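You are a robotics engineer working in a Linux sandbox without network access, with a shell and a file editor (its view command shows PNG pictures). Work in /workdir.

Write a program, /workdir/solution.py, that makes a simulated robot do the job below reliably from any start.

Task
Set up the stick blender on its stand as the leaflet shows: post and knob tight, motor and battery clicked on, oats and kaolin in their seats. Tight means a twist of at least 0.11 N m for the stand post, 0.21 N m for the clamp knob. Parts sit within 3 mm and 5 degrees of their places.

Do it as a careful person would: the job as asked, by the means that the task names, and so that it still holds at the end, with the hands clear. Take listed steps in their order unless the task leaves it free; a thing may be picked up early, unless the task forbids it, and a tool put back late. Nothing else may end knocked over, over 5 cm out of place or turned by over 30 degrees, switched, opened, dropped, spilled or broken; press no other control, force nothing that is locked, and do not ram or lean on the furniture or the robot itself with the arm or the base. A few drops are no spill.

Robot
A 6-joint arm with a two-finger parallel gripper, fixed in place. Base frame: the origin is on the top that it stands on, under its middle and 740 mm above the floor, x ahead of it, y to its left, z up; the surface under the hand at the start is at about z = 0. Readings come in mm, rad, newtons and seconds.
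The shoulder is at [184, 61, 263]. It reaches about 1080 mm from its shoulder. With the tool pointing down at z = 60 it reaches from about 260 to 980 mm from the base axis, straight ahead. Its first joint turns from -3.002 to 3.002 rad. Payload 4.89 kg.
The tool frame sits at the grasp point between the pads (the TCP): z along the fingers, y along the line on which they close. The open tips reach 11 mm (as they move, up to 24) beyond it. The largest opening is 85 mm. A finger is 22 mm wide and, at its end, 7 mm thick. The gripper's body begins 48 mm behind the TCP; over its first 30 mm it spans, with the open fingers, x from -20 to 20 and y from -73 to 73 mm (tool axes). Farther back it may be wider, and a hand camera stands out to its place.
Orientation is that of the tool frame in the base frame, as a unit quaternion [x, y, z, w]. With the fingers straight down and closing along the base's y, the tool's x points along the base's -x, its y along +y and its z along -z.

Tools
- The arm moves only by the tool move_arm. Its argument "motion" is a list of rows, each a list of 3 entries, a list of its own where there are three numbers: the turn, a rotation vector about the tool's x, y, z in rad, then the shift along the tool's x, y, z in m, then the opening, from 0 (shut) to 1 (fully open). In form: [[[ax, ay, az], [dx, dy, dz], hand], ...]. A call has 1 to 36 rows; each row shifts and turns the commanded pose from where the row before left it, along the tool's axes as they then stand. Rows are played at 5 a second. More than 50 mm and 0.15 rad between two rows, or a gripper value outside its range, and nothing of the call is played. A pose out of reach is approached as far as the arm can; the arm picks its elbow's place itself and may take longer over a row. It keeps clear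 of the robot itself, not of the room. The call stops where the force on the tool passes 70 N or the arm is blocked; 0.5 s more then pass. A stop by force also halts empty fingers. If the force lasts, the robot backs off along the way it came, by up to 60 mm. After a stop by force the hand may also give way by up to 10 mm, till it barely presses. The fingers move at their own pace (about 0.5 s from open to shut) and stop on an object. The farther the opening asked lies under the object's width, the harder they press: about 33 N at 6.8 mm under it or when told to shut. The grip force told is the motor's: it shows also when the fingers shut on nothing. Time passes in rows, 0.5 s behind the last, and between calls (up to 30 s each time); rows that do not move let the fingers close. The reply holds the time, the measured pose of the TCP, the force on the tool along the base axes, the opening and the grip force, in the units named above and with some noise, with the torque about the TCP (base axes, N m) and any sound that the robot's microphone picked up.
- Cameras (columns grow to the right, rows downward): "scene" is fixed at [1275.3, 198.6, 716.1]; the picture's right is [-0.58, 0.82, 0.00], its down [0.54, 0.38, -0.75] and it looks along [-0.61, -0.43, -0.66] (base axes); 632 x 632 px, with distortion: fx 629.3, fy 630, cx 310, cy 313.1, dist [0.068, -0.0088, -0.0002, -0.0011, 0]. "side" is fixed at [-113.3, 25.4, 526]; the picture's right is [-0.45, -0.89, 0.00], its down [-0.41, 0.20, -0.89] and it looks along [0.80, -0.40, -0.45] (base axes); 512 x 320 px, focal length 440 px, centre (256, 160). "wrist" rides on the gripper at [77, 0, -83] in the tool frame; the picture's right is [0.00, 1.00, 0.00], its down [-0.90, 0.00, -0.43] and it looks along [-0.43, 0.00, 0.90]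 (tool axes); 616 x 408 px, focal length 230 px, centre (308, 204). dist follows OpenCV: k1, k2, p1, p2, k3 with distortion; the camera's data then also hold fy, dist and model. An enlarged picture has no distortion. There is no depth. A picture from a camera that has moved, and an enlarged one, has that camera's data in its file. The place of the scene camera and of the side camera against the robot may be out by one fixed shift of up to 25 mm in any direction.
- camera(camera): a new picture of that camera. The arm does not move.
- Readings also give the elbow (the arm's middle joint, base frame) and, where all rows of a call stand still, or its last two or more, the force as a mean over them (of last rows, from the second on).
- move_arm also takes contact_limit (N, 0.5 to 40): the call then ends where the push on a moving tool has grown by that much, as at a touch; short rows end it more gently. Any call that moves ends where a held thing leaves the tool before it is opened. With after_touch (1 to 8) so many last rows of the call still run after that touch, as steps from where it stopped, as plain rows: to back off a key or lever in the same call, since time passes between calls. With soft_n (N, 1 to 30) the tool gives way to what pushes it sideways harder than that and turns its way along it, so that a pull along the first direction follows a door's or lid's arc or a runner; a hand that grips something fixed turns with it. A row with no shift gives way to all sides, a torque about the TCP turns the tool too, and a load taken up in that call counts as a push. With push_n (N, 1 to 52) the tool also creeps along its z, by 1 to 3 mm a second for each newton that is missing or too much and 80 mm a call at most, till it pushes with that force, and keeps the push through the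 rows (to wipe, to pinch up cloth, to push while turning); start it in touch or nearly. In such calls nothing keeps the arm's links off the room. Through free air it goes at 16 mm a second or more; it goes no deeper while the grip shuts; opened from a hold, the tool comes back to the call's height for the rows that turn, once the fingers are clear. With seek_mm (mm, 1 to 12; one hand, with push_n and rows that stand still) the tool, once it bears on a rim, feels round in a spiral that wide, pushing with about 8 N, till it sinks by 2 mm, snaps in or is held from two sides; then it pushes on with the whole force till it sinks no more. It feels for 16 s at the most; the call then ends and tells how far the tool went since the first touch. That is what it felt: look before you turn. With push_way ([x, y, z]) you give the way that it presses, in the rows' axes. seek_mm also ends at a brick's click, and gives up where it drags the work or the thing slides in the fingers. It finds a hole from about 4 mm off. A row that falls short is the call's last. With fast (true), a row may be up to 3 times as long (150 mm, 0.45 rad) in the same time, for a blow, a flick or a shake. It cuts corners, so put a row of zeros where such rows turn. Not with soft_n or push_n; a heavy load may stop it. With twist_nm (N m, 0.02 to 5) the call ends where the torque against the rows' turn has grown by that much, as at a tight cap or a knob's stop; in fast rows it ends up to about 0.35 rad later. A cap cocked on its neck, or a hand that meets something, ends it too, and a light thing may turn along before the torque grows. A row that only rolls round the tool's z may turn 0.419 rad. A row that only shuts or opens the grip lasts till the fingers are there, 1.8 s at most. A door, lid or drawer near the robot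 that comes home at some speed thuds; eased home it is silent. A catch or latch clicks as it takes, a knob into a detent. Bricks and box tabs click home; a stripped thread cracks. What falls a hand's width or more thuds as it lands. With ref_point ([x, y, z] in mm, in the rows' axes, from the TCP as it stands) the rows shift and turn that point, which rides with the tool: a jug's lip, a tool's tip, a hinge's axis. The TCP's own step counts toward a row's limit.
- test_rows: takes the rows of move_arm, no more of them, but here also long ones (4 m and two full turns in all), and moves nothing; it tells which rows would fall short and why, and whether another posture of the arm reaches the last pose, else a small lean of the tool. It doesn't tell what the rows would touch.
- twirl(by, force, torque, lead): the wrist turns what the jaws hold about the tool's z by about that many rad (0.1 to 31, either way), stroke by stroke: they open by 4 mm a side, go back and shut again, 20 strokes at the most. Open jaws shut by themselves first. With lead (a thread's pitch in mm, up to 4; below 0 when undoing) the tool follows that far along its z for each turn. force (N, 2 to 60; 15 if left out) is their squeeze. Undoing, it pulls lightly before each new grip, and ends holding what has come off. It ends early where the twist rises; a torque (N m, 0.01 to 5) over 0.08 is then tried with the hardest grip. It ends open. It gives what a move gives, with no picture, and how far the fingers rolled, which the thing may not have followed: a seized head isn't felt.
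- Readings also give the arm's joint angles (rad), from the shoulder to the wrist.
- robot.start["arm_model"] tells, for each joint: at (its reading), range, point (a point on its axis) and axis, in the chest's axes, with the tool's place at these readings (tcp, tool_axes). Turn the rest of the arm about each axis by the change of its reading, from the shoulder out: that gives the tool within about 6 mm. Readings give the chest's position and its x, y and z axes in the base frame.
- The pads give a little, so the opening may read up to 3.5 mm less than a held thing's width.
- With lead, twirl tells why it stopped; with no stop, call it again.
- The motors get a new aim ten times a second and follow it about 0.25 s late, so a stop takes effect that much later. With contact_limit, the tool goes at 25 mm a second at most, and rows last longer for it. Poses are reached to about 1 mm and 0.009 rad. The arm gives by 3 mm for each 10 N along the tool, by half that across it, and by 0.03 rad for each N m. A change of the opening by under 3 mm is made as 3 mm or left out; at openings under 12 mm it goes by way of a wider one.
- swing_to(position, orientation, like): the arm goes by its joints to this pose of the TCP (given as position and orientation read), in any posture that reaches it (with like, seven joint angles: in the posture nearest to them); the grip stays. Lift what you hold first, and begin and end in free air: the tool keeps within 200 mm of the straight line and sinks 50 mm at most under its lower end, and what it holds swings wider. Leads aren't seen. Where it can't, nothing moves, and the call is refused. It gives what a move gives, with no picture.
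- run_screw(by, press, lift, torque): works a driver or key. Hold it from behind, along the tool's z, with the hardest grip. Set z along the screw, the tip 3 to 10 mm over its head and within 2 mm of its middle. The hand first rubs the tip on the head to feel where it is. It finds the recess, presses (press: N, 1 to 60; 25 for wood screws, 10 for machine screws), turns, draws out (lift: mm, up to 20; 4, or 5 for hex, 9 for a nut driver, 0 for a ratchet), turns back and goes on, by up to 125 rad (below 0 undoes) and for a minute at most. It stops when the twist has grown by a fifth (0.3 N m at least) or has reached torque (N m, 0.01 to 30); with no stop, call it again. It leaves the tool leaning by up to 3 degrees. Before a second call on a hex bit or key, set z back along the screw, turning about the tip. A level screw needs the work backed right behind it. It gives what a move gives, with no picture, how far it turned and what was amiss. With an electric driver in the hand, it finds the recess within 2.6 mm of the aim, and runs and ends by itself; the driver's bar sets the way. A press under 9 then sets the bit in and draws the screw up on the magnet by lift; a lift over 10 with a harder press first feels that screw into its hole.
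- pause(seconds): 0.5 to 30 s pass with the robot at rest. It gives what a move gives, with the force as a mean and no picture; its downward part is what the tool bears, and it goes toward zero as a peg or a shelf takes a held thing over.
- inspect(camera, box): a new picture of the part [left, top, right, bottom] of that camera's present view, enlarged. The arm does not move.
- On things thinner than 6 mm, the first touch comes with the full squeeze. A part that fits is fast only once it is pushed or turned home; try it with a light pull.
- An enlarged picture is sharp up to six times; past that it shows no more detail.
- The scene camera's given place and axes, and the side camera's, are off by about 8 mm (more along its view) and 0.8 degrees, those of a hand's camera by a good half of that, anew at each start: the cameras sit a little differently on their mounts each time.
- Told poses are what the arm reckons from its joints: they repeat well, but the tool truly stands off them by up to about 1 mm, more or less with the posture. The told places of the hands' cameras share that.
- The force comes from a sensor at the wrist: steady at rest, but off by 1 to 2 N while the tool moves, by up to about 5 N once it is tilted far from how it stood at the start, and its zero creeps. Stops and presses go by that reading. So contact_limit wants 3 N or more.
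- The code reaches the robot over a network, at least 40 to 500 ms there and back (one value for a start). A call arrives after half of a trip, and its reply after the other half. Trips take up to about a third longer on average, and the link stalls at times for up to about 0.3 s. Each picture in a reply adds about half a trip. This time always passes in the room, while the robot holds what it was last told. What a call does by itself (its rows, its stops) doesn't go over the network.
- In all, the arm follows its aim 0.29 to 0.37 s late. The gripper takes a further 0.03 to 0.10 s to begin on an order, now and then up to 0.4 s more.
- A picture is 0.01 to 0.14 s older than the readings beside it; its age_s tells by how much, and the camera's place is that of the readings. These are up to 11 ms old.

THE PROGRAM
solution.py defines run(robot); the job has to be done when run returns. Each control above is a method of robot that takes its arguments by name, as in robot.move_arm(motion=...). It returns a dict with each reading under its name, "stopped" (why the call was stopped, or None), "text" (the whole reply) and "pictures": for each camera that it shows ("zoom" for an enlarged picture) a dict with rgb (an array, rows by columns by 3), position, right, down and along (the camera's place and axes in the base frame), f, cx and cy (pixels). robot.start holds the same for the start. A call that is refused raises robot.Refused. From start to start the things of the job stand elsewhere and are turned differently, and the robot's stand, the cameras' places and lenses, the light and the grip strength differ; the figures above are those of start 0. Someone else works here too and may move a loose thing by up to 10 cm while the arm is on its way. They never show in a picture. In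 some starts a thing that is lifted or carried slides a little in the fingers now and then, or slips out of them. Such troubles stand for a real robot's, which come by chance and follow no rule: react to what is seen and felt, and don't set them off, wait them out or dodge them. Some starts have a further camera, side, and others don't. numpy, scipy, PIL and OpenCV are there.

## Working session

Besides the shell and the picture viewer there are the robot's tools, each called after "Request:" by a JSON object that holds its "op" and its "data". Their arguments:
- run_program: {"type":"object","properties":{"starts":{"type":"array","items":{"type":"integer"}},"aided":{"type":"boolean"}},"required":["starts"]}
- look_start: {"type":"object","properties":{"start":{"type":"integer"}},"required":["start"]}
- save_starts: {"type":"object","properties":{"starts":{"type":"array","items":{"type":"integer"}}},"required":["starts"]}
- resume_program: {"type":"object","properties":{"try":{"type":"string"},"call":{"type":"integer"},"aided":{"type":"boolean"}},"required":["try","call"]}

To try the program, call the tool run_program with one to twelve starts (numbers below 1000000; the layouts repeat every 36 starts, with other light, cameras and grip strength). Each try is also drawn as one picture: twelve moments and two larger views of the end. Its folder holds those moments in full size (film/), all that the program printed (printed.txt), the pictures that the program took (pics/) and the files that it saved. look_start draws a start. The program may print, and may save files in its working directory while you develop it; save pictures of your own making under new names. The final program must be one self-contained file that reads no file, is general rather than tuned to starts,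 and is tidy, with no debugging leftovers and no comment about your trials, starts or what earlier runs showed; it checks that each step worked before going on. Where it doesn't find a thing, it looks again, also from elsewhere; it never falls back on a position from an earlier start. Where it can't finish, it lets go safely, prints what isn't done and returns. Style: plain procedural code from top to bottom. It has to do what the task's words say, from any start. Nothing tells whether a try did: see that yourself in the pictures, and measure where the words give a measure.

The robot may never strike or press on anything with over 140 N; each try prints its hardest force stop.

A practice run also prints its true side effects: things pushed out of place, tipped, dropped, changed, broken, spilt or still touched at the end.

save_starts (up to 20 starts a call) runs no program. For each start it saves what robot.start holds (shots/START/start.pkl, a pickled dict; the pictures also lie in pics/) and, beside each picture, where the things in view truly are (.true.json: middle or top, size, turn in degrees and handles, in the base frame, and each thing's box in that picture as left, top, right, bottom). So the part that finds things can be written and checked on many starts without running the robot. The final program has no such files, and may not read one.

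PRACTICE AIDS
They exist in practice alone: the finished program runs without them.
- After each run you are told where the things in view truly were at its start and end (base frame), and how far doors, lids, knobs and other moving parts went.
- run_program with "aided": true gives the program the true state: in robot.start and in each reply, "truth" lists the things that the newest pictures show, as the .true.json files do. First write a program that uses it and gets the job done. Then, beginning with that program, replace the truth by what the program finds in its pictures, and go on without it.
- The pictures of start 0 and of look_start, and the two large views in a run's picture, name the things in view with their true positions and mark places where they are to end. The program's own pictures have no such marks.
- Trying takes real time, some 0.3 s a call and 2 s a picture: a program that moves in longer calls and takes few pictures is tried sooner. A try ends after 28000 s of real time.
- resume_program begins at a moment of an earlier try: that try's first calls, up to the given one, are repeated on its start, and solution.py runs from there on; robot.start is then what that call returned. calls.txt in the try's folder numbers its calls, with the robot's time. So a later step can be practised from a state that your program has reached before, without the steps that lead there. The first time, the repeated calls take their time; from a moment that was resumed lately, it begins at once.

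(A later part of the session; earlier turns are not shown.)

```bash
cd /workdir; cat src/i_steps.py
```

```text
# ---------------------------------------------------------------- keeping track of the stand

def seat_of(name):
    """The part's pose on the base, as the leaflet has it."""
    spot, height = STEPS[name][:2]
    return state["poses"]["base"] @ pose((*spot, height)) @ spin(-np.pi / 2 * (name == "motor"))


def places_for(name):
    """The poses in which the part may be put on, in line with what it goes onto."""
    seat, poses = seat_of(name), state["poses"]
    under = {"lid": "shaft", "holder": "shaft", "motor": "shaft", "battery": "motor"}.get(name)
    if under:
        axis = poses[under][:3, 3] + poses[under][:3, 2] * (seat[2, 3] - poses[under][2, 3])
        off = (axis - seat[:3, 3]) * (1, 1, 0)
        if name == "holder":
            post = seat @ pose((0, HOLDER_SPAN, 0))
            return (post @ spin(np.clip(off @ seat[:3, 0] / HOLDER_SPAN, -0.04, 0.04)) @ inverse(post) @ seat)[None]
        seat = pose(off * (0.6 if name == "lid" else 1)) @ seat
    return seat @ spin(np.radians(np.arange(0, 1 if name in ("jug", "motor") else 360, 15)))


def shift_stand(base):
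    """Notes that the base, with all that is on it, stands elsewhere."""
    change = base @ inverse(state["poses"]["base"])
    for name in ["base"] + state["done"]:
        state["poses"][name] = change @ state["poses"][name]


def base_stays(views, slack):
    """Follows the base if the pictures show it more than slack mm from its place; True if it is still there."""
    base = state["poses"]["base"]
    T, share = on_table("base", base, views, 6)
    if share < 0.35:
        views = []
        for _ in range(3):
            go_to_see("base", base, 430, views)
            views.append(look())
        chart = chart_of(views, base[:2, 3] - 330, base[:2, 3] + 330, 4.0)
        guesses = [base] + [T for _, T in candidates(chart, "base", np.eye(4), inside_table(chart["cells"]) > 20, 3)]
        T, share = max((on_table("base", guess, views, 16) for guess in guesses), key=lambda result: result[1])
        T, share = on_table("base", T, [look(corners_of("base", T))] + views, 4)
        if share < 0.35:
            raise Trouble("the base is not to be found")
    moved = np.linalg.norm(corners_of("base", T) - corners_of("base", base), axis=1).max() > slack
    if moved:
        shift_stand(T)
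    return not moved


def measure(name, views):
    """Measures a part on the stand anew; True if the pictures show it."""
    T = state["poses"][name]
    steps, turns = np.linspace(-3, 3, 5), name in ("jug", "holder")
    T, share = fit(name, T, views, T @ pose((0, 0, HEIGHTS[name] / 2 * (name != "holder"))), (2, 2, 2, 0.015, 0.015, 0.06 * turns),
                   grid(steps, steps, steps, [0], [0], steps / 30 if turns else [0]), blur=1.5)
    if share > 0.25:
        state["poses"][name] = T
    return share > 0.25


def sits(name, slack=2.5):
    """Whether the part, as last measured, is within slack mm of where the leaflet has it."""
    off = inverse(seat_of(name)) @ state["poses"][name]
    middle = np.array([0, 0, HEIGHTS[name] / 2 * (name != "holder")])
    miss = carry(off, [middle])[0] - middle
    turned = abs(heading(off)) if name in ("jug", "holder") else 0
    return np.linalg.norm(miss[:2]) < slack and abs(miss[2] + 0.6) < slack + 0.8 and max(lean(off), turned) < slack / 45


def inspect_step(name, slack):
    """Looks at the part that has just been put on from two sides or more; True if it is seen there."""
    shown = [name] + {"lid": ["shaft"], "holder": ["shaft"], "knob": ["shaft", "holder"]}.get(name, [])
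    views, wide, seen = [], [], False
    for count in range(4):
        if count:
            go_to_see(name, state["poses"][name], 280, views)
        views.append(look(np.vstack([corners_of(part, state["poses"][part]) for part in shown])))
        wide.append(look(corners_of("base", state["poses"]["base"])))
        if count:
            base_stays(wide, 2.2)
            seen = [measure(part, views) for part in shown][0]
            if seen and sits(name, slack):
                break
    return seen


# ---------------------------------------------------------------- fastening

def press(force, rows=8, **options):
    """Pushes the held part straight down with this force; True if it clicks."""
    down = -state["tool"][2, :3]
    follow(np.array([state["tool"]]), rows, push_n=force, push_way=down.tolist(), **options)
    return "heard:" in state["reply"]["text"]


def ease_in(place, allowed):
    """Helps the held part down, with a light push, till it is no higher than allowed."""
    for options in ({}, {"soft_n": 2}, {"seek_mm": 3}):
        if held_pose()[2, 3] - place[2, 3] > allowed:
            press(8, **options)
    if held_pose()[2, 3] - place[2, 3] > allowed:
        raise Trouble(f"the {state['held'][0]} does not go down to its seat")


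def twist_felt():
    return np.dot(state["reply"]["torque"], -state["tool"][:3, 2])


def tighten(name):
    """Turns the snug part on in one firm grip, by ever smaller steps; True if it is tight then."""
    aim, least, stiffness, _ = THREADS[name]
    zeros = []
    for _ in range(3):
        set_opening(WIDTHS[name] + 8, rest=1)
        zeros.append(twist_felt())
    set_opening(WIDTHS[name] - 12, rest=2)
    felt, turned = [0.0, 0.0], 0.0
    while np.mean(felt[-2:]) < aim and turned < 1.35 * aim / stiffness + 0.1:
        step = np.clip(0.45 * (aim - felt[-1]) / stiffness, 0.014 / stiffness, 0.28)
        move(state["aim"] @ spin(step), rest=2)
        felt.append(twist_felt() - np.mean(zeros))
        turned += step
    return np.convolve(felt, (0.5, 0.5)).max() > least


def screw_on(name, place):
    """Turns the part, which stands on its thread, till it is tight."""
    high = np.clip(held_pose()[2, 3] - place[2, 3], 0, THREADS[name][3])
    state["held"], state["poses"][name] = None, place
    over = pose(place[:3, 3] + sum(GRIP_HEIGHTS[name]) * UP) @ facing(bearing_of(place[:3, 3]))
    set_opening(WIDTHS[name] + 12, rest=1)
    move(raised(over, high) @ spin(heading(inverse(over) @ state["tool"])), 2.0)
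    snug = False
    for _ in range(16):
        set_opening(WIDTHS[name] + 12, rest=1)
        roll = -1.0 if snug else joints_for(state["tool"])[0][5]
        follow(swung(state["tool"], raised(over, high) @ spin(roll - joints_for(over)[0][5])))
        settle(state["aim"])
        if snug and tighten(name):
            return
        if not snug:
            before = state["tool"][2, 3]
            reply = take_in(state["robot"].twirl(by=16, force=12, torque=0.07, lead=PITCH))
            state["aim"], state["opening"] = state["tool"], reply["grip_width"]
            high = max(high - (before - state["tool"][2, 3]), 0)
            if reply["grip_width"] < WIDTHS[name] + 2:
                let_go(name)
                raise Trouble(f"the {name} has left its thread")
        snug = not snug and bool(reply["stopped"])
    let_go(name)
    raise Stuck(f"the {name} does not get tight")


def click_on(name, place):
    """Pushes the part home."""
    for force in (12, 22, 32):
        if press(force, 10):
            press(force, 4)
            break
    else:
        if held_pose()[2, 3] - place[2, 3] > 1.5:
            raise Trouble(f"the {name} does not click on")
    press(2, 6)


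# ---------------------------------------------------------------- the job

def put_on(name, slack):
    """One try at a step of the leaflet."""
    rise, free = STEPS[name][2:]
    for _ in range(4):
        if not state["held"]:
            take(name, places_for(name), rise)
        places = places_for(name)
        cost = cost_at(places @ inverse(state["held"][1]), name, rise, room())
        if not np.isfinite(cost.min()):
            put_aside()
            continue
        place = places[cost.argmin()]
        hover(place, rise)
        if base_stays([look(corners_of("base", state["poses"]["base"]))], 3.0):
            break
    else:
        raise Trouble(f"there is no way to put the {name} on")
    lower(place, rise, free)
    try:
        ease_in(place, THREADS[name][3] + 1.5 if name in THREADS else free - 5 if name in CLICKED else 2.0)
        if name in CLICKED:
            click_on(name, place)
    except Trouble:
        move(raised(place, rise) @ inverse(state["held"][1]), 5.0)
        raise
    if name in THREADS:
        screw_on(name, place)
    let_go(name)
    state["poses"][name] = place
    seen, fastened = inspect_step(name, slack), name in THREADS or name in CLICKED
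    if not (seen and sits(name, slack)) and not fastened:
        raise Trouble(f"the {name} does not sit in its place")


def put_aside():
    """Stands the held part on a free spot of the table."""
    name, held = state["held"]
    spots = free_spots(name)
    spot, angle = grid(range(len(spots)), np.radians(np.arange(0, 360, 30))).reshape(-1, 2).T
    places = pose(spots[spot.astype(int)]) @ spin(angle)
    cost = cost_at(places @ inverse(held), name, LIFT, room()) + 0.7 * spot
    if not np.isfinite(cost).any():
        raise Trouble(f"there is no room to put the {name} down")
    set_down(places[cost.argmin()])


def recover(name):
    """After a mishap, finds out where the part is."""
    take_in(state["robot"].pause(seconds=1.0))
    state["aim"] = state["tool"]
    if state["held"] and not in_hand():
        state["poses"][name], state["held"] = held_pose(), None
        search_for(name)


def do_step(name):
    for slack in (2.2, 2.5, 2.8, 3.0, 3.0, 3.0):
        try:
            return put_on(name, slack)
        except Trouble as trouble:
            print(f"{trouble}; trying again")
            recover(name)
    raise Trouble(f"the {name} could not be put on")


def clear_off():
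    """Puts down what the hand holds and takes it up and away."""
    try:
        if state["held"]:
            put_aside()
        travel(aloft(state["tool"], 480, 480), insist=False)
    except Trouble as trouble:
        print(trouble)


def run(robot):
    state.clear()
    state.update(robot=robot, poses={}, done=[], fixtures=[], leaflets=[], clutter=[], held=None, unknown=True,
                 seat=np.zeros(6), told_shift=np.zeros(3), opening=FULL_OPENING)
    take_in(robot.start)
    state["aim"] = state["tool"]
    try:
        survey()
        for name in STEPS:
            do_step(name)
            state["done"].append(name)
    except (Trouble, Stuck, robot.Refused) as trouble:
        print(f"Stopped: {trouble}")
    clear_off()
    missing = [name for name in STEPS if name not in state["done"]]
    astray = [name for name in state["done"] if not sits(name, 3.0)]
    if astray:
        print("Not quite in place: " + ", ".join(astray))
    print("Not done: " + ", ".join(missing) if missing else "The blender is set up.")
```

```bash
cd /workdir; cat src/e_see.py src/f_find.py
```

```text
# ---------------------------------------------------------------- pictures

def corrected(view):
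    """The view with the hand camera's measured seat put in for the told one."""
    seat = state["seat"]
    at = view["told_at"] - state["told_shift"] + view["told_axes"] @ seat[:3]
    return dict(view, at=at, axes=view["told_axes"] @ pose(turn=seat[3:])[:3, :3])


def as_view(picture):
    axes = Rotation.from_matrix(np.stack([picture["right"], picture["down"], picture["along"]], 1)).as_matrix()
    lab = cv2.GaussianBlur(cv2.cvtColor(np.float32(picture["rgb"]) / 255, cv2.COLOR_RGB2Lab), (0, 0), 0.8)
    grain = np.median(np.linalg.norm(lab[:, 2:] - lab[:, :-2], axis=2)) / 2
    at = np.array(picture["position"], float)
    return {"rgb": np.asarray(picture["rgb"]), "lab": lab, "grain": 0.35 + 1.6 * grain, "f": picture["f"],
            "middle": np.array([picture["cx"], picture["cy"]]) - 0.5, "at": at, "axes": axes, "told_at": at, "told_axes": axes,
            "fingers": np.zeros((0, 4))}


def look(points=None, margin=12.0):
    """A picture of the hand camera; with points, enlarged to the part that shows them."""
    robot, tool = state["robot"], state["tool"]
    picture = None
    if points is not None:
        whole = state["robot"].start["pictures"]["wrist"]
        size = np.array(np.shape(whole["rgb"])[1::-1], float)
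        guess = {"at": carry(tool, [CAMERA_AT])[0], "axes": tool[:3, :3] @ CAMERA_AXES, "f": whole["f"], "middle": size / 2}
        uv = np.clip(pixels(guess, points), 0, size)
        half = (np.ptp(uv, axis=0) / 2 + margin * zoom_at(guess, points) + 4)
        half = size / 2 * np.clip((half / (size / 2)).max(), 1 / 6, 1)
        middle = np.clip((uv.min(0) + uv.max(0)) / 2, half, size - half)
        if half[0] < 0.45 * size[0]:
            picture = robot.inspect(camera="wrist", box=[int(k) for k in np.r_[middle - half, middle + half]])["pictures"]["zoom"]
    if picture is None:
        picture = robot.camera(camera="wrist")["pictures"]["wrist"]
    view = as_view(picture)
    turned = view["axes"] @ CAMERA_AXES.T
    view["shift"] = view["at"] - turned @ CAMERA_AT - tool[:3, 3]
    view["tool"] = pose(view["at"] - state["told_shift"] - turned @ CAMERA_AT, Rotation.from_matrix(turned).as_rotvec())
    balls = tool_balls(state["reply"]["grip_width"])
    balls = balls[(balls[:, 2] > -80) & (balls[:, 0] < 30)]
    view["fingers"] = np.c_[carry(view["tool"], balls[:, :3]), balls[:, 3]]
    view["held"] = state["held"] and (state["held"][0], view["tool"] @ state["held"][1])
    return corrected(view)


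def behind_fingers(view, points):
    ray = unit(points - view["at"])
    off = view["fingers"][:, :3] - view["at"]
    along = ray @ off.T
    miss = (off ** 2).sum(1) - along ** 2
    nearer = along < np.linalg.norm(points - view["at"], axis=-1, keepdims=True) + 2
    return ((miss < (view["fingers"][:, 3] + 1) ** 2) & nearer).any(-1)


def hidden(view, points, name):
    """Which points of the named part lie behind the fingers or behind another thing."""
    boxes, cylinders = room(without=(name, "jug", "base", "unknown"))
    cylinders = cylinders[len(state["clutter"]):]
    if view.get("held") and view["held"][0] not in (name, "jug"):
        cylinders += cylinders_of(*view["held"])
    reach = np.linalg.norm(view["at"] - points, axis=1, keepdims=True)
    rays = points[:, None] + unit(view["at"] - points)[:, None] * np.minimum(np.arange(3, 240, 8.0), reach - 5)[..., None]
    return (distance(rays, (boxes, cylinders)) < -0.5).any(1) | behind_fingers(view, points)


def corners_of(name, T):
    """Points that span the part."""
    if name == "base":
        return carry(T, grid((-PLATE_HALF[0], PLATE_HALF[0]), (-PLATE_HALF[1], PLATE_HALF[1]), (PLATE_TOP,)))
    return carry(T, np.vstack([circle((x, y), radius, z)[0][::4] for x, y, radius, *ends in HULLS[name] for z in ends]))


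def facing(bearing, tilt=0.0, roll=0.0):
    """The tool's turn with the camera on the near side, leaning by tilt toward the bearing and rolled."""
    return spin(bearing) @ pose(turn=(0, np.pi - tilt, 0)) @ spin(roll)


def bearing_of(point):
    return np.arctan2(point[1] - SHOULDER[1], point[0] - SHOULDER[0])


def calibrate(views):
    """Measures the hand camera's seat, and the base, from pictures of the base taken from several sides."""
    state["told_shift"] = np.mean([view["shift"] for view in views], 0)
    base = state["poses"]["base"]
    search = grid(np.arange(-15, 16, 3.0), np.arange(-15, 16, 3.0), [0], [0], [0], np.arange(-0.06, 0.061, 0.03))
    matches = []
    for view in map(corrected, views):
        T, _ = fit("base", base, [view], base, (10, 10, 0, 0, 0, 0.1), search, blur=4.0)
        T, share = fit("base", T, [view], T, (5, 5, 6, 0.01, 0.01, 0.02), blur=3.0)
        points, tangents = visible_lines("base", T, view)
        if share > 0.5:
            matches.append((view, points) + nearest_edges(view, carry(T, points), tangents @ T[:3, :3].T, 0.8))
    if len(matches) < 5:
        return False

    def misfit(values, bound):
        state["seat"] = values[3:9]
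        T = base @ pose((*values[:2], 0), (0, 0, values[2]))
        errors = [values[3:9] / (3, 3, 3, 0.006, 0.006, 0.006), values[9:] / 0.3]
        for (view, points, uv, across, clear), stray in zip(matches, values[9:].reshape(-1, 3)):
            gaps = ((pixels(corrected(view), carry(T, points) + stray) - uv) * across).sum(1) * clear
            errors.append(bound * np.arctan(gaps / bound) * 30 / np.sqrt(len(points)))
        return np.concatenate(errors)

    values = np.zeros(9 + 3 * len(matches))
    for bound in (20.0, 0.6):
        values = least_squares(misfit, values, x_scale="jac", args=(bound,), max_nfev=12).x
    state["seat"] = values[3:9]
    state["poses"]["base"] = base @ pose((*values[:2], 0), (0, 0, values[2]))
    return np.abs(values[9:]).max() < 1.5


def measure_base():
    """Looks at the base from many sides."""
    middle = state["poses"]["base"][:3, 3]
    views = []
    for roll, pitch, sway, ahead, aside, away in (
            (2.7, 0, 0, 20, -100, 260), (2.7, -0.5, 0, 0, 0, 260), (1.4, 0, 0, 20, 0, 230), (1.4, 0.5, 0, 0, 0, 260),
            (0, 0, 0, 40, -130, 270), (0, 0, 0.5, 0, 0, 240), (0, 0.5, 0, 0, 0, 240), (0, 0, -0.5, 0, 0, 240),
            (0, 0, 0, 40, 130, 270), (-1.5, 0.4, 0, 0, 0, 260), (-1.5, 0, 0, -20, 0, 340)):
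        for more in (0, 40, 90):
            goal = pose(middle) @ facing(bearing_of(middle), 0, roll) @ pose(turn=(sway, pitch, 0))
            goal = aloft(goal @ pose((ahead, aside, -away - more)), 0, 2000)
            if clearance(goal[None], tool_balls(FULL_OPENING), room())[0] > 22 and travel(goal, rest=3, insist=False):
                views.append(look(corners_of("base", state["poses"]["base"])))
                break
    return calibrate(views)


# ---------------------------------------------------------------- finding things by their colours

def blanked(tones, view, balls):
    """The tones with no number where the picture shows these balls."""
    covered = np.zeros(tones.shape[:2], np.uint8)
    rim = unit(grid(*[(-1, 0, 1)] * 3))
    for ball in balls[(balls[:, :3] - view["at"]) @ view["axes"][:, 2] > balls[:, 3]]:
        outline = np.clip(pixels(view, ball[:3] + ball[3] * rim), -9000, 9000)
        cv2.fillConvexPoly(covered, cv2.convexHull(np.int32(outline)), 1)
    return np.where(covered[..., None] > 0, np.float32(np.nan), tones)


def tones_of(view):
    """Brightness, redness and yellowness against the wood's, and the local contrast; not a number on the fingers."""
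    logs = np.log(cv2.GaussianBlur(np.float32(view["rgb"]), (0, 0), 0.7) + 6)
    tones = np.stack([logs.mean(2), logs[..., 0] - logs[..., 1], logs[..., 1] - logs[..., 2]], -1)
    if "wood" not in state:
        warm = (np.abs(tones[..., 1] - 0.15) < 0.15) & (np.abs(tones[..., 2] - 0.35) < 0.18) & (tones[..., 0] > 3.7)
        state["wood"] = np.median(tones[warm], 0)
    tones -= state["wood"]
    wooden = (np.abs(tones[..., 1:]) < (0.05, 0.07)).all(-1)
    if wooden.mean() > 0.03:
        tones -= np.median(tones[wooden], 0)
    around = cv2.medianBlur(np.uint8(np.clip(128 + 80 * tones[..., 0], 0, 255)), 2 * int(view["f"] / 20) + 1)
    tones = np.dstack([tones, tones[..., 0] - (around - 128.0) / 80]).astype(np.float32)
    return blanked(tones, view, view["fingers"] + (0, 0, 0, 4))


def likeness(tones, colour):
    """How much the tones are of this colour, from 0 to 1."""
    if colour == "odd":
        return 1 - likeness(tones, "wood") * np.exp(-(tones[..., 3] / 0.14) ** 2)
    if colour == "print":
        return np.minimum(np.abs(tones[..., 3]) / 0.2, 1)
    middle, spread = np.float32(COLOURS[colour])
    return np.exp(-0.5 * (((tones[..., :3] - middle) / spread) ** 4).sum(-1))


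def behind_leaflets(view, points):
    covered = np.zeros(points.shape[:-1], bool)
    for T in state["leaflets"]:
        board = inverse(T @ LEAFLET_BOARD)
        eye, local = carry(board, [view["at"]])[0], points @ board[:3, :3].T + board[:3, 3]
        share = local[..., 2] / (local[..., 2] - eye[2] + 1e-9)
        crossing = local[..., :2] + share[..., None] * (eye[:2] - local[..., :2])
        covered |= (share > 0) & (share < 1) & (np.abs(crossing) < LEAFLET_HALF + 4).all(-1)
    return covered


def chart_of(views, low, high, step):
    """A map of the table between two corners, whose layers are filled in when they are asked for."""
    for view in views:
        if "tones" not in view:
            view["tones"] = tones_of(view)
    cells = np.stack(np.meshgrid(np.arange(low[0], high[0], step), np.arange(low[1], high[1], step)), -1)
    return {"views": views, "cells": cells, "step": step, "tones": {}, "layers": {}}


def layer(chart, height, colour):
    """For each cell, the share of the pictures that show this colour at this height over it; and their number."""
    height = 8 * round(height / 8)
    if height not in chart["tones"]:
        points = np.dstack([chart["cells"], np.full(chart["cells"].shape[:2], height)])
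        chart["tones"][height] = np.array([sample(view["tones"], pixels(view, points), np.nan) for view in chart["views"]])
        for view, tones in zip(chart["views"], chart["tones"][height]):
            tones[behind_leaflets(view, points)] = np.nan
    if (height, colour) not in chart["layers"]:
        shares = likeness(chart["tones"][height], colour)
        count = np.isfinite(shares).sum(0)
        chart["layers"][height, colour] = np.float32(np.nansum(shares, 0) / (count + 0.3)), count
    return chart["layers"][height, colour]


def spots_round(middle, radius, height, colour, weight, count=8):
    angles = np.arange(count) * 2 * np.pi / count
    return [(middle[0] + radius * np.cos(a), middle[1] + radius * np.sin(a), height, colour, weight / count) for a in angles]


def colour_spots(name, rest):
    """Where a thing at the pose rest shows which colour: x, y, z, colour and weight, which is below 0 for 'not'."""
    spots = []
    if name == "leaflet":
        for x in np.linspace(-195, 195, 9):
            spots += [(x, -16, 0, "wood", 0.05), (x, 4, 8, "wood", -0.05)]
            for z in (32, 96, 160, 224):
                spots += [(x, z / np.tan(LEAFLET_SLOPE), z, colour, weight)
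                          for colour, weight in (("white", 0.02), ("print", 0.03), ("wood", -0.02))]
        return spots + [(x, y, z, "wood", 0.05) for x in (-228, 228) for y, z in ((4, 0), (16, 32))]
    if upright(rest):
        for middle, radius, height, colour, weight in TOP_COLOURS[name]:
            spots += spots_round(middle, radius, height, colour, weight, 8 if radius else 1)
        return spots
    outline = np.array(OUTLINES[name], float)
    for height, colour in SIDE_COLOURS[name]:
        x, _, z = carry(rest, [(0, 0, height)])[0]
        radius, share = np.interp(height, outline[:, 1], outline[:, 0]), 1 / len(SIDE_COLOURS[name])
        spots += [(x, side * radius / 2, z + radius / 2, colour, share / 3) for side in (-1, 0, 1)]
        spots += [(x, side * (radius + 11), z, colour, -share / 2.2) for side in (-1, 1)]
    for height, (_, colour) in ((-12, SIDE_COLOURS[name][0]), (HEIGHTS[name] + 12, SIDE_COLOURS[name][-1])):
        spots.append((*carry(rest, [(0, 0, height)])[0], colour, -0.1))
    return spots


def candidates(chart, name, rest, allowed, count, angles=None):
    """The poses of a thing resting on the table that its colours speak for most, each with its score."""
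    spots = colour_spots(name, rest)
    if angles is None:
        angles = np.radians(np.arange(0, 360, 7.5)) if name in ("base", "holder") or not upright(rest) else np.zeros(1)
    rows, columns = allowed.shape
    pad = int(300 / chart["step"])
    layers = {}
    for _, _, z, colour, weight in spots:
        if (z, colour, weight > 0) not in layers:
            share, seen = layer(chart, z, colour)
            layers[z, colour, weight > 0] = np.pad(share + np.float32(0.6 * (weight < 0) * (seen == 0)), pad)
    best, best_angle = np.full(allowed.shape, -1.0), np.zeros(allowed.shape)
    for angle in angles:
        score = np.zeros(allowed.shape, np.float32)
        for x, y, z, colour, weight in spots:
            at = (x + 1j * y) * np.exp(1j * angle) / chart["step"]
            column, row = pad + round(at.real), pad + round(at.imag)
            score += np.float32(weight) * layers[z, colour, weight > 0][row:row + rows, column:column + columns]
        best_angle[score > best] = angle
        best = np.maximum(best, score)
    best[~allowed] = -1
    found = []
    for _ in range(count):
        cell = np.unravel_index(best.argmax(), best.shape)
        if best[cell] > 0.12:
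            found.append((best[cell], pose((*chart["cells"][cell], 0), (0, 0, best_angle[cell])) @ rest))
        best[np.linalg.norm(chart["cells"] - chart["cells"][cell], axis=2) < (400 if name == "leaflet" else 30)] = -1
    return found


def find_table(views):
    """Notes the table's top as a pose, with x across it, and half its size."""
    chart = chart_of(views, (-1300, -1300), (1300, 1300), 5.0)
    share, count = layer(chart, 0, "wood")
    wood = cv2.morphologyEx(np.uint8(share > 0.45), cv2.MORPH_OPEN, np.ones((3, 3)))
    labels, sizes = cv2.connectedComponentsWithStats(cv2.dilate(wood, np.ones((7, 7))))[1:3]
    wood[labels != 1 + sizes[1:, cv2.CC_STAT_AREA].argmax()] = 0
    rim = chart["cells"][(wood > 0) & (cv2.dilate(np.uint8((wood == 0) & (count > 0)), np.ones((3, 3))) > 0)]
    angles = np.radians(np.arange(0, 180, 0.25))
    lines = [np.convolve(np.bincount(np.int32((rim @ (np.cos(a), np.sin(a)) + 2000) / 2)), np.ones(4)).max() for a in angles]
    frame = min(spin(angles[np.argmax(lines)] + np.array([0, np.pi / 2])), key=lambda T: np.std(chart["cells"][wood > 0] @ T[:2, 0]))
    local = chart["cells"][wood > 0] @ frame[:2, :2]
    low, high = np.percentile(local, (0.15, 99.85), axis=0)
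    state["table"] = frame @ pose((*(low + high) / 2, 0)), (high - low) / 2 + 2


def inside_table(points):
    """How far these points lie within the table's edges."""
    T, half = state["table"]
    return (half - np.abs((points[..., :2] - T[:2, 3]) @ T[:2, :2])).min(-1)


def table_chart(views, step):
    T, half = state["table"]
    corners = carry(T, grid((-half[0], half[0]), (-half[1], half[1]), [0]))[:, :2]
    return chart_of(views, np.maximum(corners.min(0) - 60, (-600, -1300)), np.minimum(corners.max(0) + 60, 1300), step)


def map_room(views):
    """Notes the table, the leaflets that stand along one side of it and the wall behind them."""
    state["leaflets"], state["fixtures"] = [], []
    find_table(views)
    table, half = state["table"]
    chart = table_chart(views, 8.0)
    search = grid(np.arange(-32, 33, 8), np.arange(-16, 17, 8), [0], [0], [0], (-0.05, 0, 0.05))
    back = np.sign(table[:3, 0] @ (table[:3, 3] - SHOULDER)) * table[:3, 0]
    angles = np.arctan2(back[1], back[0]) - np.pi / 2 + np.radians(np.arange(-15, 16, 5))
    allowed = (inside_table(chart["cells"]) > 20) & ((chart["cells"] - table[:2, 3]) @ back[:2] > 0)
    found = [T for score, T in candidates(chart, "leaflet", np.eye(4), allowed, 3, angles) if score > 0.6]
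    state["leaflets"] = [fit("leaflet", T, views, T, (20, 20, 0, 0, 0, 0.1), search, blur=8.0)[0] for T in found]
    for T in state["leaflets"]:
        state["fixtures"] += [box(T @ LEAFLET_BOARD @ pose((0, 0, -22)), (*(2 * LEAFLET_HALF + 8), 50)),
                              box(T @ pose((0, 140, 85)), (2 * LEAFLET_HALF[0] + 8, 106, 170))]
    state["fixtures"].append(box(pose((half[0] + 96) * back + 500 * UP) @ table, (200, 6000, 3000)))


def find_clutter(views):
    """Notes what else stands on the table near the parts."""
    balls = np.vstack([part_balls(name, T) for name, T in state["poses"].items() if name != "base"]) + (0, 0, 0, 8)
    chart = table_chart([dict(view, tones=blanked(view["tones"], view, balls)) for view in views], 5.0)
    state["clutter"] = []
    cells = np.dstack([chart["cells"], np.full(chart["cells"].shape[:2], 12.0)])
    solid = (inside_table(cells) > 25) & (distance(cells, room()) > 20)
    solid &= np.min([np.linalg.norm(cells - T[:3, 3], axis=2) for T in state["poses"].values()], 0) < 260
    tops = np.zeros(solid.shape)
    for height in (8, 24, 48, 80, 120, 160):
        share, seen = layer(chart, height, "odd")
        solid &= (share > 0.62) & (seen >= 2)
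        tops[cv2.morphologyEx(np.uint8(solid), cv2.MORPH_OPEN, np.ones((2, 2))) > 0] = 1.3 * height + 16
    while tops.any():
        cell = np.unravel_index(tops.argmax(), tops.shape)
        group = (tops > 0) & (np.linalg.norm(cells - cells[cell], axis=2) < 36)
        middle, radius = cv2.minEnclosingCircle(np.float32(cells[group][:, :2]))
        state["clutter"].append((np.r_[middle, tops[cell] / 2], UP, radius + 6, tops[cell] / 2))
        tops[group] = 0


# ---------------------------------------------------------------- looking for the parts

def overlook(height=480.0):
    """Wide pictures of the table from high up, round the spot that the scene camera is aimed at."""
    scene = state["robot"].start["pictures"]["scene"]
    at, along = np.array(scene["position"]), np.array(scene["along"])
    middle = bearing_of(at - along * at[2] / along[2])
    views = []
    for side, tilt, away in ((0.5, 0.65, 470), (0.25, 0.2, 490), (0, 0.75, 500), (-0.25, 0.2, 490), (-0.5, 0.65, 470),
                             (-0.95, 0.45, 390)):
        short, roll = grid(np.arange(0, 0.9, 0.1), (np.pi, 3.0, 2.8, 2.6, -3.0, -2.8, -2.6)).T
        bearing = middle + side + short
        spots = SHOULDER * (1, 1, 0) + np.c_[away * np.cos(bearing), away * np.sin(bearing), height + 0 * bearing]
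        goals = pose(spots) @ facing(bearing - short / 2, tilt, roll)
        usable = clearance(goals, tool_balls(FULL_OPENING), room()) > 15
        if usable.any() and travel(goals[usable.argmax()], rest=3, insist=False):
            views.append(look())
    return views


def go_to_see(name, T, away, others=(), toward=None, steep=0.8):
    """Takes the camera to about this far from a thing, with a free view and from another side than the other views.

    toward is the side to look from, steep the sine of the angle at which to look down.
    """
    points = corners_of(name, T)
    middle = (points.min(0) + points.max(0)) / 2
    swing, tilt, roll, more = grid(np.radians(np.arange(-135, 181, 45)), (0.0, 0.35, 0.7), np.radians(np.arange(-135, 181, 45)),
                                   (0, 90, 200)).T
    keep = (tilt > 0) | (swing == 0)
    turns = spin(bearing_of(middle) + swing[keep]) @ pose(turn=(np.pi - tilt[keep, None]) * (0, 1, 0)) @ spin(roll[keep])
    goals = pose(middle) @ turns @ pose((20, 0, 83) - (away + more[keep, None]) * UP)
    goals = np.concatenate([[state["tool"]], goals])
    gaps = clearance(goals, loaded_balls(FULL_OPENING), room())
    gaps[0] = 50
    goals = goals[gaps > 20]
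    eyes = carry(goals, [CAMERA_AT])[:, 0]
    rays = points[::7, None] + np.linspace(0.03, 0.9, 16)[:, None] * (eyes[:, None, None] - points[::7, None])
    covered = (distance(rays, near(room(without=(name, "base", "unknown")), points, 300)) < 0).any(2).mean(1)
    local = carry(inverse(goals), points)
    ahead = local[..., 2] - CAMERA_AT[2]
    aside = (np.abs(local[..., 1]) > np.where(local[..., 0] > 77 - 0.62 * ahead, 0.9, 0.36) * ahead) | (
        local[..., 0] > 77 + 0.22 * ahead) | (local[..., 0] < 77 - 1.1 * ahead)
    cost = 8 * covered + 8 * aside.mean(1) + np.abs(np.linalg.norm(eyes - middle, axis=1) - away) / 130
    cost += 0.4 * np.abs(joints_for(goals)[0] - joints_for(state["tool"])[0]).max(1) + 0.6 * (np.arange(len(goals)) > 0)
    cost += 4 * np.maximum(np.abs(unit(eyes - middle)[:, 2] - steep) - 0.2, 0)
    if toward is not None:
        cost += 6 * (1 - unit((eyes - middle) * (1, 1, 0)) @ toward)
    for view in others:
        cost += 8 * np.maximum(0.55 - np.linalg.norm(unit(eyes - middle) - unit(view["at"] - middle), axis=1), 0)
    for best in np.argsort(cost)[:5]:
        if best == 0 or travel(goals[best], rest=3, insist=False):
            return


def colour_score(name, T, view):
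    """How well one picture bears out the colours of a part at the pose T."""
    foot = pose(T[:3, 3] * (1, 1, 0))
    if upright(T):
        spots, frame = colour_spots(name, T), T
    else:
        spots = colour_spots(name, lying(name))
        frame = foot @ spin(np.arctan2(T[1, 2], T[0, 2])) @ pose(-lying(name)[:3, 3] * (1, 1, 0))
    tones = sample(tones_of(view), pixels(view, carry(frame, [spot[:3] for spot in spots])), np.nan)
    return sum(weight * np.nan_to_num(likeness(tone, colour), nan=0.4) for tone, (*_, colour, weight) in zip(tones, spots))


def on_table(name, T, views, leeway):
    """Fits a part that rests on the table, within leeway mm of the pose T."""
    middle = carry(T, [(0, 0, MIDDLES.get(name, 0))])[0]
    turns = name in ("jug", "holder", "base") or not upright(T)
    steps = np.linspace(-leeway, leeway, 9)
    search = grid(steps, steps, [0], [0], [0], np.linspace(-1, 1, 5) * leeway / 80 if turns else [0])
    return fit(name, T, views, pose(middle), (leeway, leeway, 0, 0, 0, turns * leeway / 60), search, blur=max(leeway / 4, 1.5))


def overlap(name, T):
    """How deep the part at the pose T would stick in other things."""
    balls, (boxes, cylinders) = part_balls(name, T), room(without=(name, "unknown"))
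    return (balls[:, 3] - distance(balls[:, :3], (boxes, cylinders[len(state["clutter"]):]))).max()


def confirm(name, T):
    """Looks closely at a place where the part seems to be; gives how sure that is, and its pose."""
    long = not upright(T) and name in ("post", "shaft")
    go_to_see(name, T, 340)
    views = [look(corners_of(name, T), 75 if name == "jug" or long else 35)]
    if name == "jug":
        steps = np.arange(-20, 21, 5)
        turns = [fit(name, T @ spin(turn), views, T, (20, 20, 0, 0, 0, 0.5),
                     grid(steps, steps, [0], [0], [0], np.radians(np.arange(-30, 30, 7.5))), blur=4.0)
                 for turn in np.radians(np.arange(0, 360, 60))]
        T = max(turns, key=lambda result: result[1])[0]
    guesses = [T]
    if long:
        middle = pose(carry(T, [(0, 0, HEIGHTS[name] / 2)])[0])
        guesses = [middle @ spin(turn) @ inverse(middle) @ pose(shift * unit(T[:3, 2] * (1, 1, 0))) @ T
                   for turn in (0, np.pi) for shift in range(-60, 61, 20)]
    T, share = max((on_table(name, guess, views, 12) for guess in guesses), key=lambda result: result[1])
    if long:
        views.append(look(corners_of(name, T), 20))
        T, share = on_table(name, T, views[1:], 6)
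    colours = colour_score(name, T, views[-1])
    return min(share / (0.3 if name == "jug" else 0.42), colours / 0.3) - max(overlap(name, T) - 8, 0) / 15, T


def pick_out(name, chart, fallen):
    """Finds the part on the chart and notes its pose; True if it is there."""
    cells = np.dstack([chart["cells"], np.full(chart["cells"].shape[:2], 14.0)])
    allowed = (inside_table(cells) > 0) & (np.linalg.norm(cells - SHOULDER * (1, 1, 0), axis=2) < 1200)
    allowed &= np.abs(np.arctan2(cells[..., 1], cells[..., 0] - SHOULDER[0])) < 2.1
    allowed[allowed] = distance(cells[allowed], (room(without=(name, "unknown"))[0], [
        piece for other, T in state["poses"].items() if other not in (name, "base") for piece in cylinders_of(other, T)])) > 8
    rests = [np.eye(4)] + [lying(name) for _ in range(name in SIDE_COLOURS and (fallen or name in ("post", "motor")))]
    found = [(score - np.clip(overlap(name, T) - 8, 0, 30) / 100, T) for rest in rests for score, T in candidates(chart, name, rest, allowed, 3)]
    found.sort(key=lambda guess: -guess[0])
    best = 1.0, None
    for score, T in found[:5]:
        if score > max(0.2, 0.45 * found[0][0]) and best[0] < 1.3:
            best = max(best, confirm(name, T), key=lambda result: result[0])
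    if best[1] is not None:
        state["poses"][name] = best[1]
    return best[1] is not None


def search_for(name):
    """Looks for a part that is not where it was: first round that place, then all over the table."""
    last = state["poses"].pop(name, None)
    state["unknown"] = True
    set_opening(FULL_OPENING)
    try:
        if last is not None:
            last, views = pose(last[:3, 3] * (1, 1, 0)), []
            for _ in range(3):
                go_to_see(name, last, 430, views)
                views.append(look())
            if pick_out(name, chart_of(views, last[:2, 3] - 330, last[:2, 3] + 330, 3.0), True):
                return
        for height in (480, 400):
            if pick_out(name, table_chart(overlook(height), 4.0), True):
                return
    finally:
        state["unknown"] = False
    raise Trouble(f"the {name} is not to be found")


def survey():
    """Maps the table, measures the base and the hand camera, and finds all parts."""
    move(aloft(state["tool"], 430, 560))
    for height in (480, 420, 540):
        views = overlook(height)
        map_room(views)
        chart = table_chart(views, 4.0)
        for _, T in candidates(chart, "base", np.eye(4), inside_table(chart["cells"]) > 40, 1):
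            state["poses"]["base"] = on_table("base", T, views, 16)[0]
        if "base" in state["poses"] and measure_base():
            break
    else:
        raise Trouble("the base is not to be found")
    views = [corrected(view) for view in views]
    map_room(views)
    chart = table_chart(views, 4.0)
    missing = [name for name in ("lid", "jug", "knob", "oats", "kaolin", "motor", "holder", "battery", "shaft", "post")
               if not pick_out(name, chart, False)]
    for name in missing:
        search_for(name)
    find_clutter(views)
    state["unknown"] = False
```

```bash
cd /workdir; cat dev/z_dev.py dev/ev.sh dev/ed.py dev/t_a.py dev/t_b.py; nproc; ls runs | tail -30
```

```text
# ---------------------------------------------------------------- DEV ONLY
import time, pickle, traceback
np.set_printoptions(precision=2, suppress=True, linewidth=170)
SH={'stand post':'post','blender motor':'motor','stand blender shaft':'shaft','splash lid':'lid','holder arm':'holder','oats dose jar':'oats','kaolin dose jar':'kaolin','clamp knob':'knob','battery pack':'battery','blending jug':'jug','blender stand base':'base'}
LOG=[]
def log(*a):
    s=' '.join(('%.2f'%x if isinstance(x,float) else str(x)) for x in a)
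    with open('log.txt','a') as f: f.write('%6.1f %s\n'%(state['reply']['time_s'] if 'reply' in state else 0,s))
def tpose(t):
    n=SH[t['name']]; T=pose((*t['centre'][:2],0),(0,0,np.radians(t['yaw'])))
    if n=='post' and t['tilt']>45: return T@spin(-np.pi/2*(t['centre'][2]>15))@lying('post')@pose((0,0,-4))
    if n=='motor' and t['tilt']>45: return T@pose((0,0,23),(0,np.pi/2,0))@pose((0,0,-58))@spin(np.pi)
    if n=='holder': return T@pose((0,-37.25,0))
    if n=='jug': return T@pose((4.5,0,0))
    return T
def rep(tag):
    r=state['reply']
    extra=[l for l in r['text'].split('\n') if not l.startswith(('time_s','position','orientation','force:','torque','grip_w','gripper_f','joint a','elbow','chest','joints allow'))]
    mf=[l[12:] for l in extra if l.startswith('mean force')]; extra=[l[:110] for l in extra if not l.startswith(('mean force','stopped'))]
    log(tag,np.array(r['position']),'F',mf[0] if mf else r['force'],'T',r['torque'],'w',r['grip_width'],(r['stopped'] or '')[:75],' | '.join(extra))
def draw(name,v,T,U,who):
    im=v['rgb'][:,:,::-1].copy()
    for P,c in((T,(0,0,255)),(U,(0,255,0))):
        for u in pixels(v,carry(P,visible_lines(name,P,v)[0])): cv2.circle(im,(int(u[0]*8),int(u[1]*8)),6,c,-1,cv2.LINE_AA,3)
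    state['nfit']=state.get('nfit',0)+1
    cv2.imwrite('f%03d_%s_%s.jpg'%(state['nfit'],name,who),im)
def dev_wrap():
    g=globals()
    import sys
    ti=g['take_in']
    def take_in_(reply):
        r=ti(reply); fr=sys._getframe(1); names=[]
        while fr and len(names)<4:
            if fr.f_code.co_name not in('follow','run','take_in_'): names.append(fr.f_code.co_name)
            fr=fr.f_back
        rep('<'.join(names[:2])); return r
    g['take_in']=take_in_
    ft=g['fit']
    def fit_(name,T,views,*a,**k):
        t=time.process_time(); U,share=ft(name,T,views,*a,**k)
        who=sys._getframe(1).f_code.co_name; state['fits']=state.get('fits',[])[-40:]+[(U,share)]
        if who!='calibrate' and not state.get('quiet'):
            log('  fit',who,name,'share',float(share),'at',U[:3,3],'moved',U[:3,3]-T[:3,3],'turn',np.degrees(turn_of(U@inverse(T))))
            if name!='leaflet': draw(name,views[0],T,U,who)
        return U,share
    g['fit']=fit_
    cf=g['confirm']
    def confirm_(name,T):
        state['quiet']=True; sure,U=cf(name,T); state['quiet']=False
        log('  confirm',name,'up' if upright(T) else 'lying','sure',float(sure),'at',carry(U,[(0,0,MIDDLES.get(name,0))])[0],'yaw %.0f'%np.degrees(heading(U)),'from',carry(T,[(0,0,MIDDLES.get(name,0))])[0],'share/col',state.get('lastshare'),state.get('lastcol'))
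        draw(name,state['lastview'],T,U,'confirm'); return sure,U
    g['confirm']=confirm_
    cs=g['colour_score']
    def colour_score_(name,T,view):
        c=cs(name,T,view); state['lastcol']='%.2f'%c; state['lastview']=view; state['lastshare']='%.2f'%max([sh for U,sh in state['fits'][-40:] if U is T]+[0]); return c
    g['colour_score']=colour_score_
    pc=g['plan_carry']
    def plan_carry_(name,*a,**k):
        t=time.process_time(); p=pc(name,*a,**k)
        if p is None: log('  plan',name,None,time.process_time()-t)
        else:
            A=state['poses'][name]@p[0]; B=p[1]@p[0]
            log('  plan',name,'pick',A[:3,3],A[:3,2],'place',B[:3,3],B[:3,2],time.process_time()-t)
        return p
    g['plan_carry']=plan_carry_
class Spy:
    def __init__(s,r): s.r=r; s.start=r.start; s.Refused=r.Refused; s.T={}; s.L={}; s.note(r.start)
    def note(s,reply):
        for t in reply.get('truth') or []:
            n=SH.get(t['name'],t['name']); v=np.array([*t['centre'],t.get('yaw',0),t.get('tilt',0)],float); o=s.T.get(n)
            held=state.get('held') and state['held'][0]==n
            if o is not None and not held and (np.abs(v[:3]-s.L[n][:3]).max()>=3 or abs(v[4]-s.L[n][4])>=3): log('TRUTH',n,s.L[n],'->',v); s.L[n]=v
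            if o is None or held: s.L[n]=v
            s.T[n]=v
        state['truth']=s.T
        return reply
    def __getattr__(s,k):
        f=getattr(s.r,k)
        return lambda *a,**kw: s.note(f(*a,**kw))
_run=run
def run(robot):
    dev_wrap(); g=globals()
    for fn in ('lower','sits','base_stays','inspect_step','search_for','find_buttons','recover','put_aside','press','do_step','tighten'):
        def w(f,fn):
            def h(*a,**k):
                if fn in('search_for','recover','put_aside','do_step'): log('##',fn,*a)
                r=f(*a,**k)
                if fn=='lower': log('HIGH',state['held'][0],float(r))
                if fn=='press': log('PRESSED',a,k,held_pose()[:3,3],r)
                if fn=='sits': off=inverse(seat_of(a[0]))@state['poses'][a[0]]; log('SITS',a[0],r,off[:3,3],np.degrees(turn_of(off)),'pose',state['poses'][a[0]][:3,3],'truth',state.get('truth',{}).get(a[0]))
                if fn=='tighten': log('TIGHT',a[0],r,'truth',state.get('truth',{}).get('post'),state.get('truth',{}).get('holder'))
                if fn=='inspect_step' and a[0]=='knob': log('AFTERKNOB',[(n,(inverse(seat_of(n))@state['poses'][n])[:2,3]) for n in('holder','shaft')])
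                if fn=='base_stays' and not r: log('BASE moved',state['poses']['base'][:3,3],np.degrees(heading(state['poses']['base'])))
                if fn=='find_buttons': log('BUTTONS',float(np.degrees(heading(state['poses']['motor']))),state['truth'].get('motor'))
                return r
            return h
        g[fn]=w(g[fn],fn)
    lk=g['look']; VS=[]
    def look_(*a,**k):
        import sys
        v=lk(*a,**k); w={k:x for k,x in v.items() if k not in('lab','rgb')}
        w.update(jpg=cv2.imencode('.jpg',v['rgb'],[1,96,cv2.IMWRITE_JPEG_SAMPLING_FACTOR,cv2.IMWRITE_JPEG_SAMPLING_FACTOR_444])[1].tobytes(),t=state['reply']['time_s'],who=sys._getframe(1).f_code.co_name,poses=dict(state['poses']),truth=dict(state.get('truth',{})))
        with open('views.pkl','ab') as f: pickle.dump(w,f)
        return v
    g['look']=look_
    st=g['settle']
    def settle_(T,*a):
        st(T,*a); e=inverse(T)@state['tool']; a=inverse(T)@state['aim']; log('SETTLE left',e[:3,3],turn_of(e)*1000,'aim',a[:3,3],turn_of(a)*1000)
    g['settle']=settle_
    import builtins
    def print_(*a): log('PRINT',*a); builtins.print(*a)
    g['print']=print_
    try: _run(Spy(robot))
    except Exception: log(traceback.format_exc()); builtins.print(traceback.format_exc()[-600:])
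    log('cpu',time.process_time()); dev_save()
def dev_begin(robot):
    dev_wrap()
    state.update(robot=robot,poses={},fixtures=[],leaflets=[],clutter=[],held=None,unknown=True,seat=np.zeros(6),told_shift=np.zeros(3),opening=85.)
    take_in(robot.start); state['aim']=state['tool']
def dev_save(name='state.pkl'):
    pickle.dump({k:v for k,v in state.items() if k not in('robot','reply','lastview','fits')},open(name,'wb'))
#!/bin/bash
# ev.sh rundir [pattern]
grep -E "${2:-##|TIGHT|AFTERK|HIGH|PRESSED|SITS|BASE|BUTTONS|PRINT|TRUTH|cpu|stopped in.*(limit|left|blocked)}" /workdir/runs/$1/log.txt | sed -E 's/ +/ /g; s/\[ /[/g; s/ \]/]/g' | cut -c1-${3:-190}
def sub(f,a,b,n=1):
    f='/workdir/'+f; s=open(f).read(); assert s.count(a)>=1,(f,a); open(f,'w').write(s.replace(a,b,n))
def redef(f,name,new):
    import re
    f='/workdir/'+f; s=open(f).read(); m=re.search(r'^def %s\(.*?(?=^def |^# ---|\Z)'%name,s,re.S|re.M); assert m,name
    open(f,'w').write(s[:m.start()]+(new.strip('\n')+'\n\n\n' if new else '')+s[m.end():])
exec(open('/workdir/dev/rv.py').read())
def ld(run):
    st=pickle.load(open(f'/workdir/runs/{run}/state.pkl','rb')); state.clear(); state.update(st); state['reply']={'time_s':0,'grip_width':45}
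for run in('021_start40','021_start51'):
    ld(run); name=state['held'][0]; print(run,name,state['tool'][:3,3],state['tool'][:3,2],joints_for(state['tool'])[0])
    balls=loaded_balls(45); things=room(without=('unknown',))
    print(' start gap',clearance(state['tool'][None],balls,things),'held',held_pose()[:3,3],held_pose()[:3,2], 'clutter',[(c[0].round(),round(c[2])) for c in state['clutter']])
    name,held=state['held']; spots=free_spots(name)
    spot, angle = grid(range(len(spots)), np.radians(np.arange(0, 360, 30))).reshape(-1, 2).T
    places = pose(spots[spot.astype(int)]) @ spin(angle); cost = cost_at(places @ inverse(held), name, LIFT, room()) + 0.7 * spot
    for k in np.argsort(cost)[:6]:
        goal=raised(places[k],LIFT)@inverse(held); print('  goal',cost[k].round(1),goal[:3,3],joints_for(goal)[0],clearance(goal[None],balls,things),route(state['tool'],goal,balls,things) is not None)
ld('021_start43'); state['held']=None
B=state['poses']['base']; print('stud',np.linalg.norm(seat_of('post')[:2,3]-SHOULDER[:2]))
grips,c=grips_for('post',True); P=places_for('post')
tools=(P[:,None]@grips[::3]).reshape(-1,4,4); cc=cost_at(tools,'post',35,room(without=('post',))); print(np.isfinite(cc).sum(),len(cc))
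print('pick',np.isfinite(cost_at(state['poses']['post']@grips,'post',LIFT,room(without=('post',)))).sum(),state['poses']['post'][:3,3],plan_halt('post') is not None)
print([(c[0].round(),round(c[2])) for c in state['clutter']])
exec(open('/workdir/dev/rv.py').read())
def ld(run):
    st=pickle.load(open(f'/workdir/runs/{run}/state.pkl','rb')); state.clear(); state.update(st); state['reply']={'time_s':0,'grip_width':45}
def expl(T,balls,things):
    for back in (0,90):
        for h in (0,50,100,150,200,280):
            U=raised(T@pose((0,0,-back)),h); print('   ',back,h,joints_for(U)[0],clearance(U[None],balls,things).round())
for run in('021_start51',):
    ld(run); balls=loaded_balls(45); things=room(without=('unknown',)); name,held=state['held']
    goal=tool_at(np.array([-0.78,0.91,1.56,2.46,2.62,-1.56])); expl(goal,balls,things)
ld('021_start10'); T=pose((556.9,-399.8,70))@spin(np.pi)@pose(turn=(0,np.arccos(-.26),0))@spin(0); state['held']=None
for r in(0,np.pi): 
    U=T@spin(r)
    if clearance(U[None],loaded_balls(72),room())[0]>0: expl(U,loaded_balls(72),room())
2
014_start84
014_start95
015_start15
015_start20
015_start84
016_start0
016_start1
016_start2
016_start3
017_start1
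017_start15
017_start4
017_start5
017_start6
017_start7
018_start5
019_start5
020_start5
021_start10
021_start11
021_start12
021_start13
021_start14
021_start16
021_start17
021_start40
021_start43
021_start51
021_start8
021_start9
```

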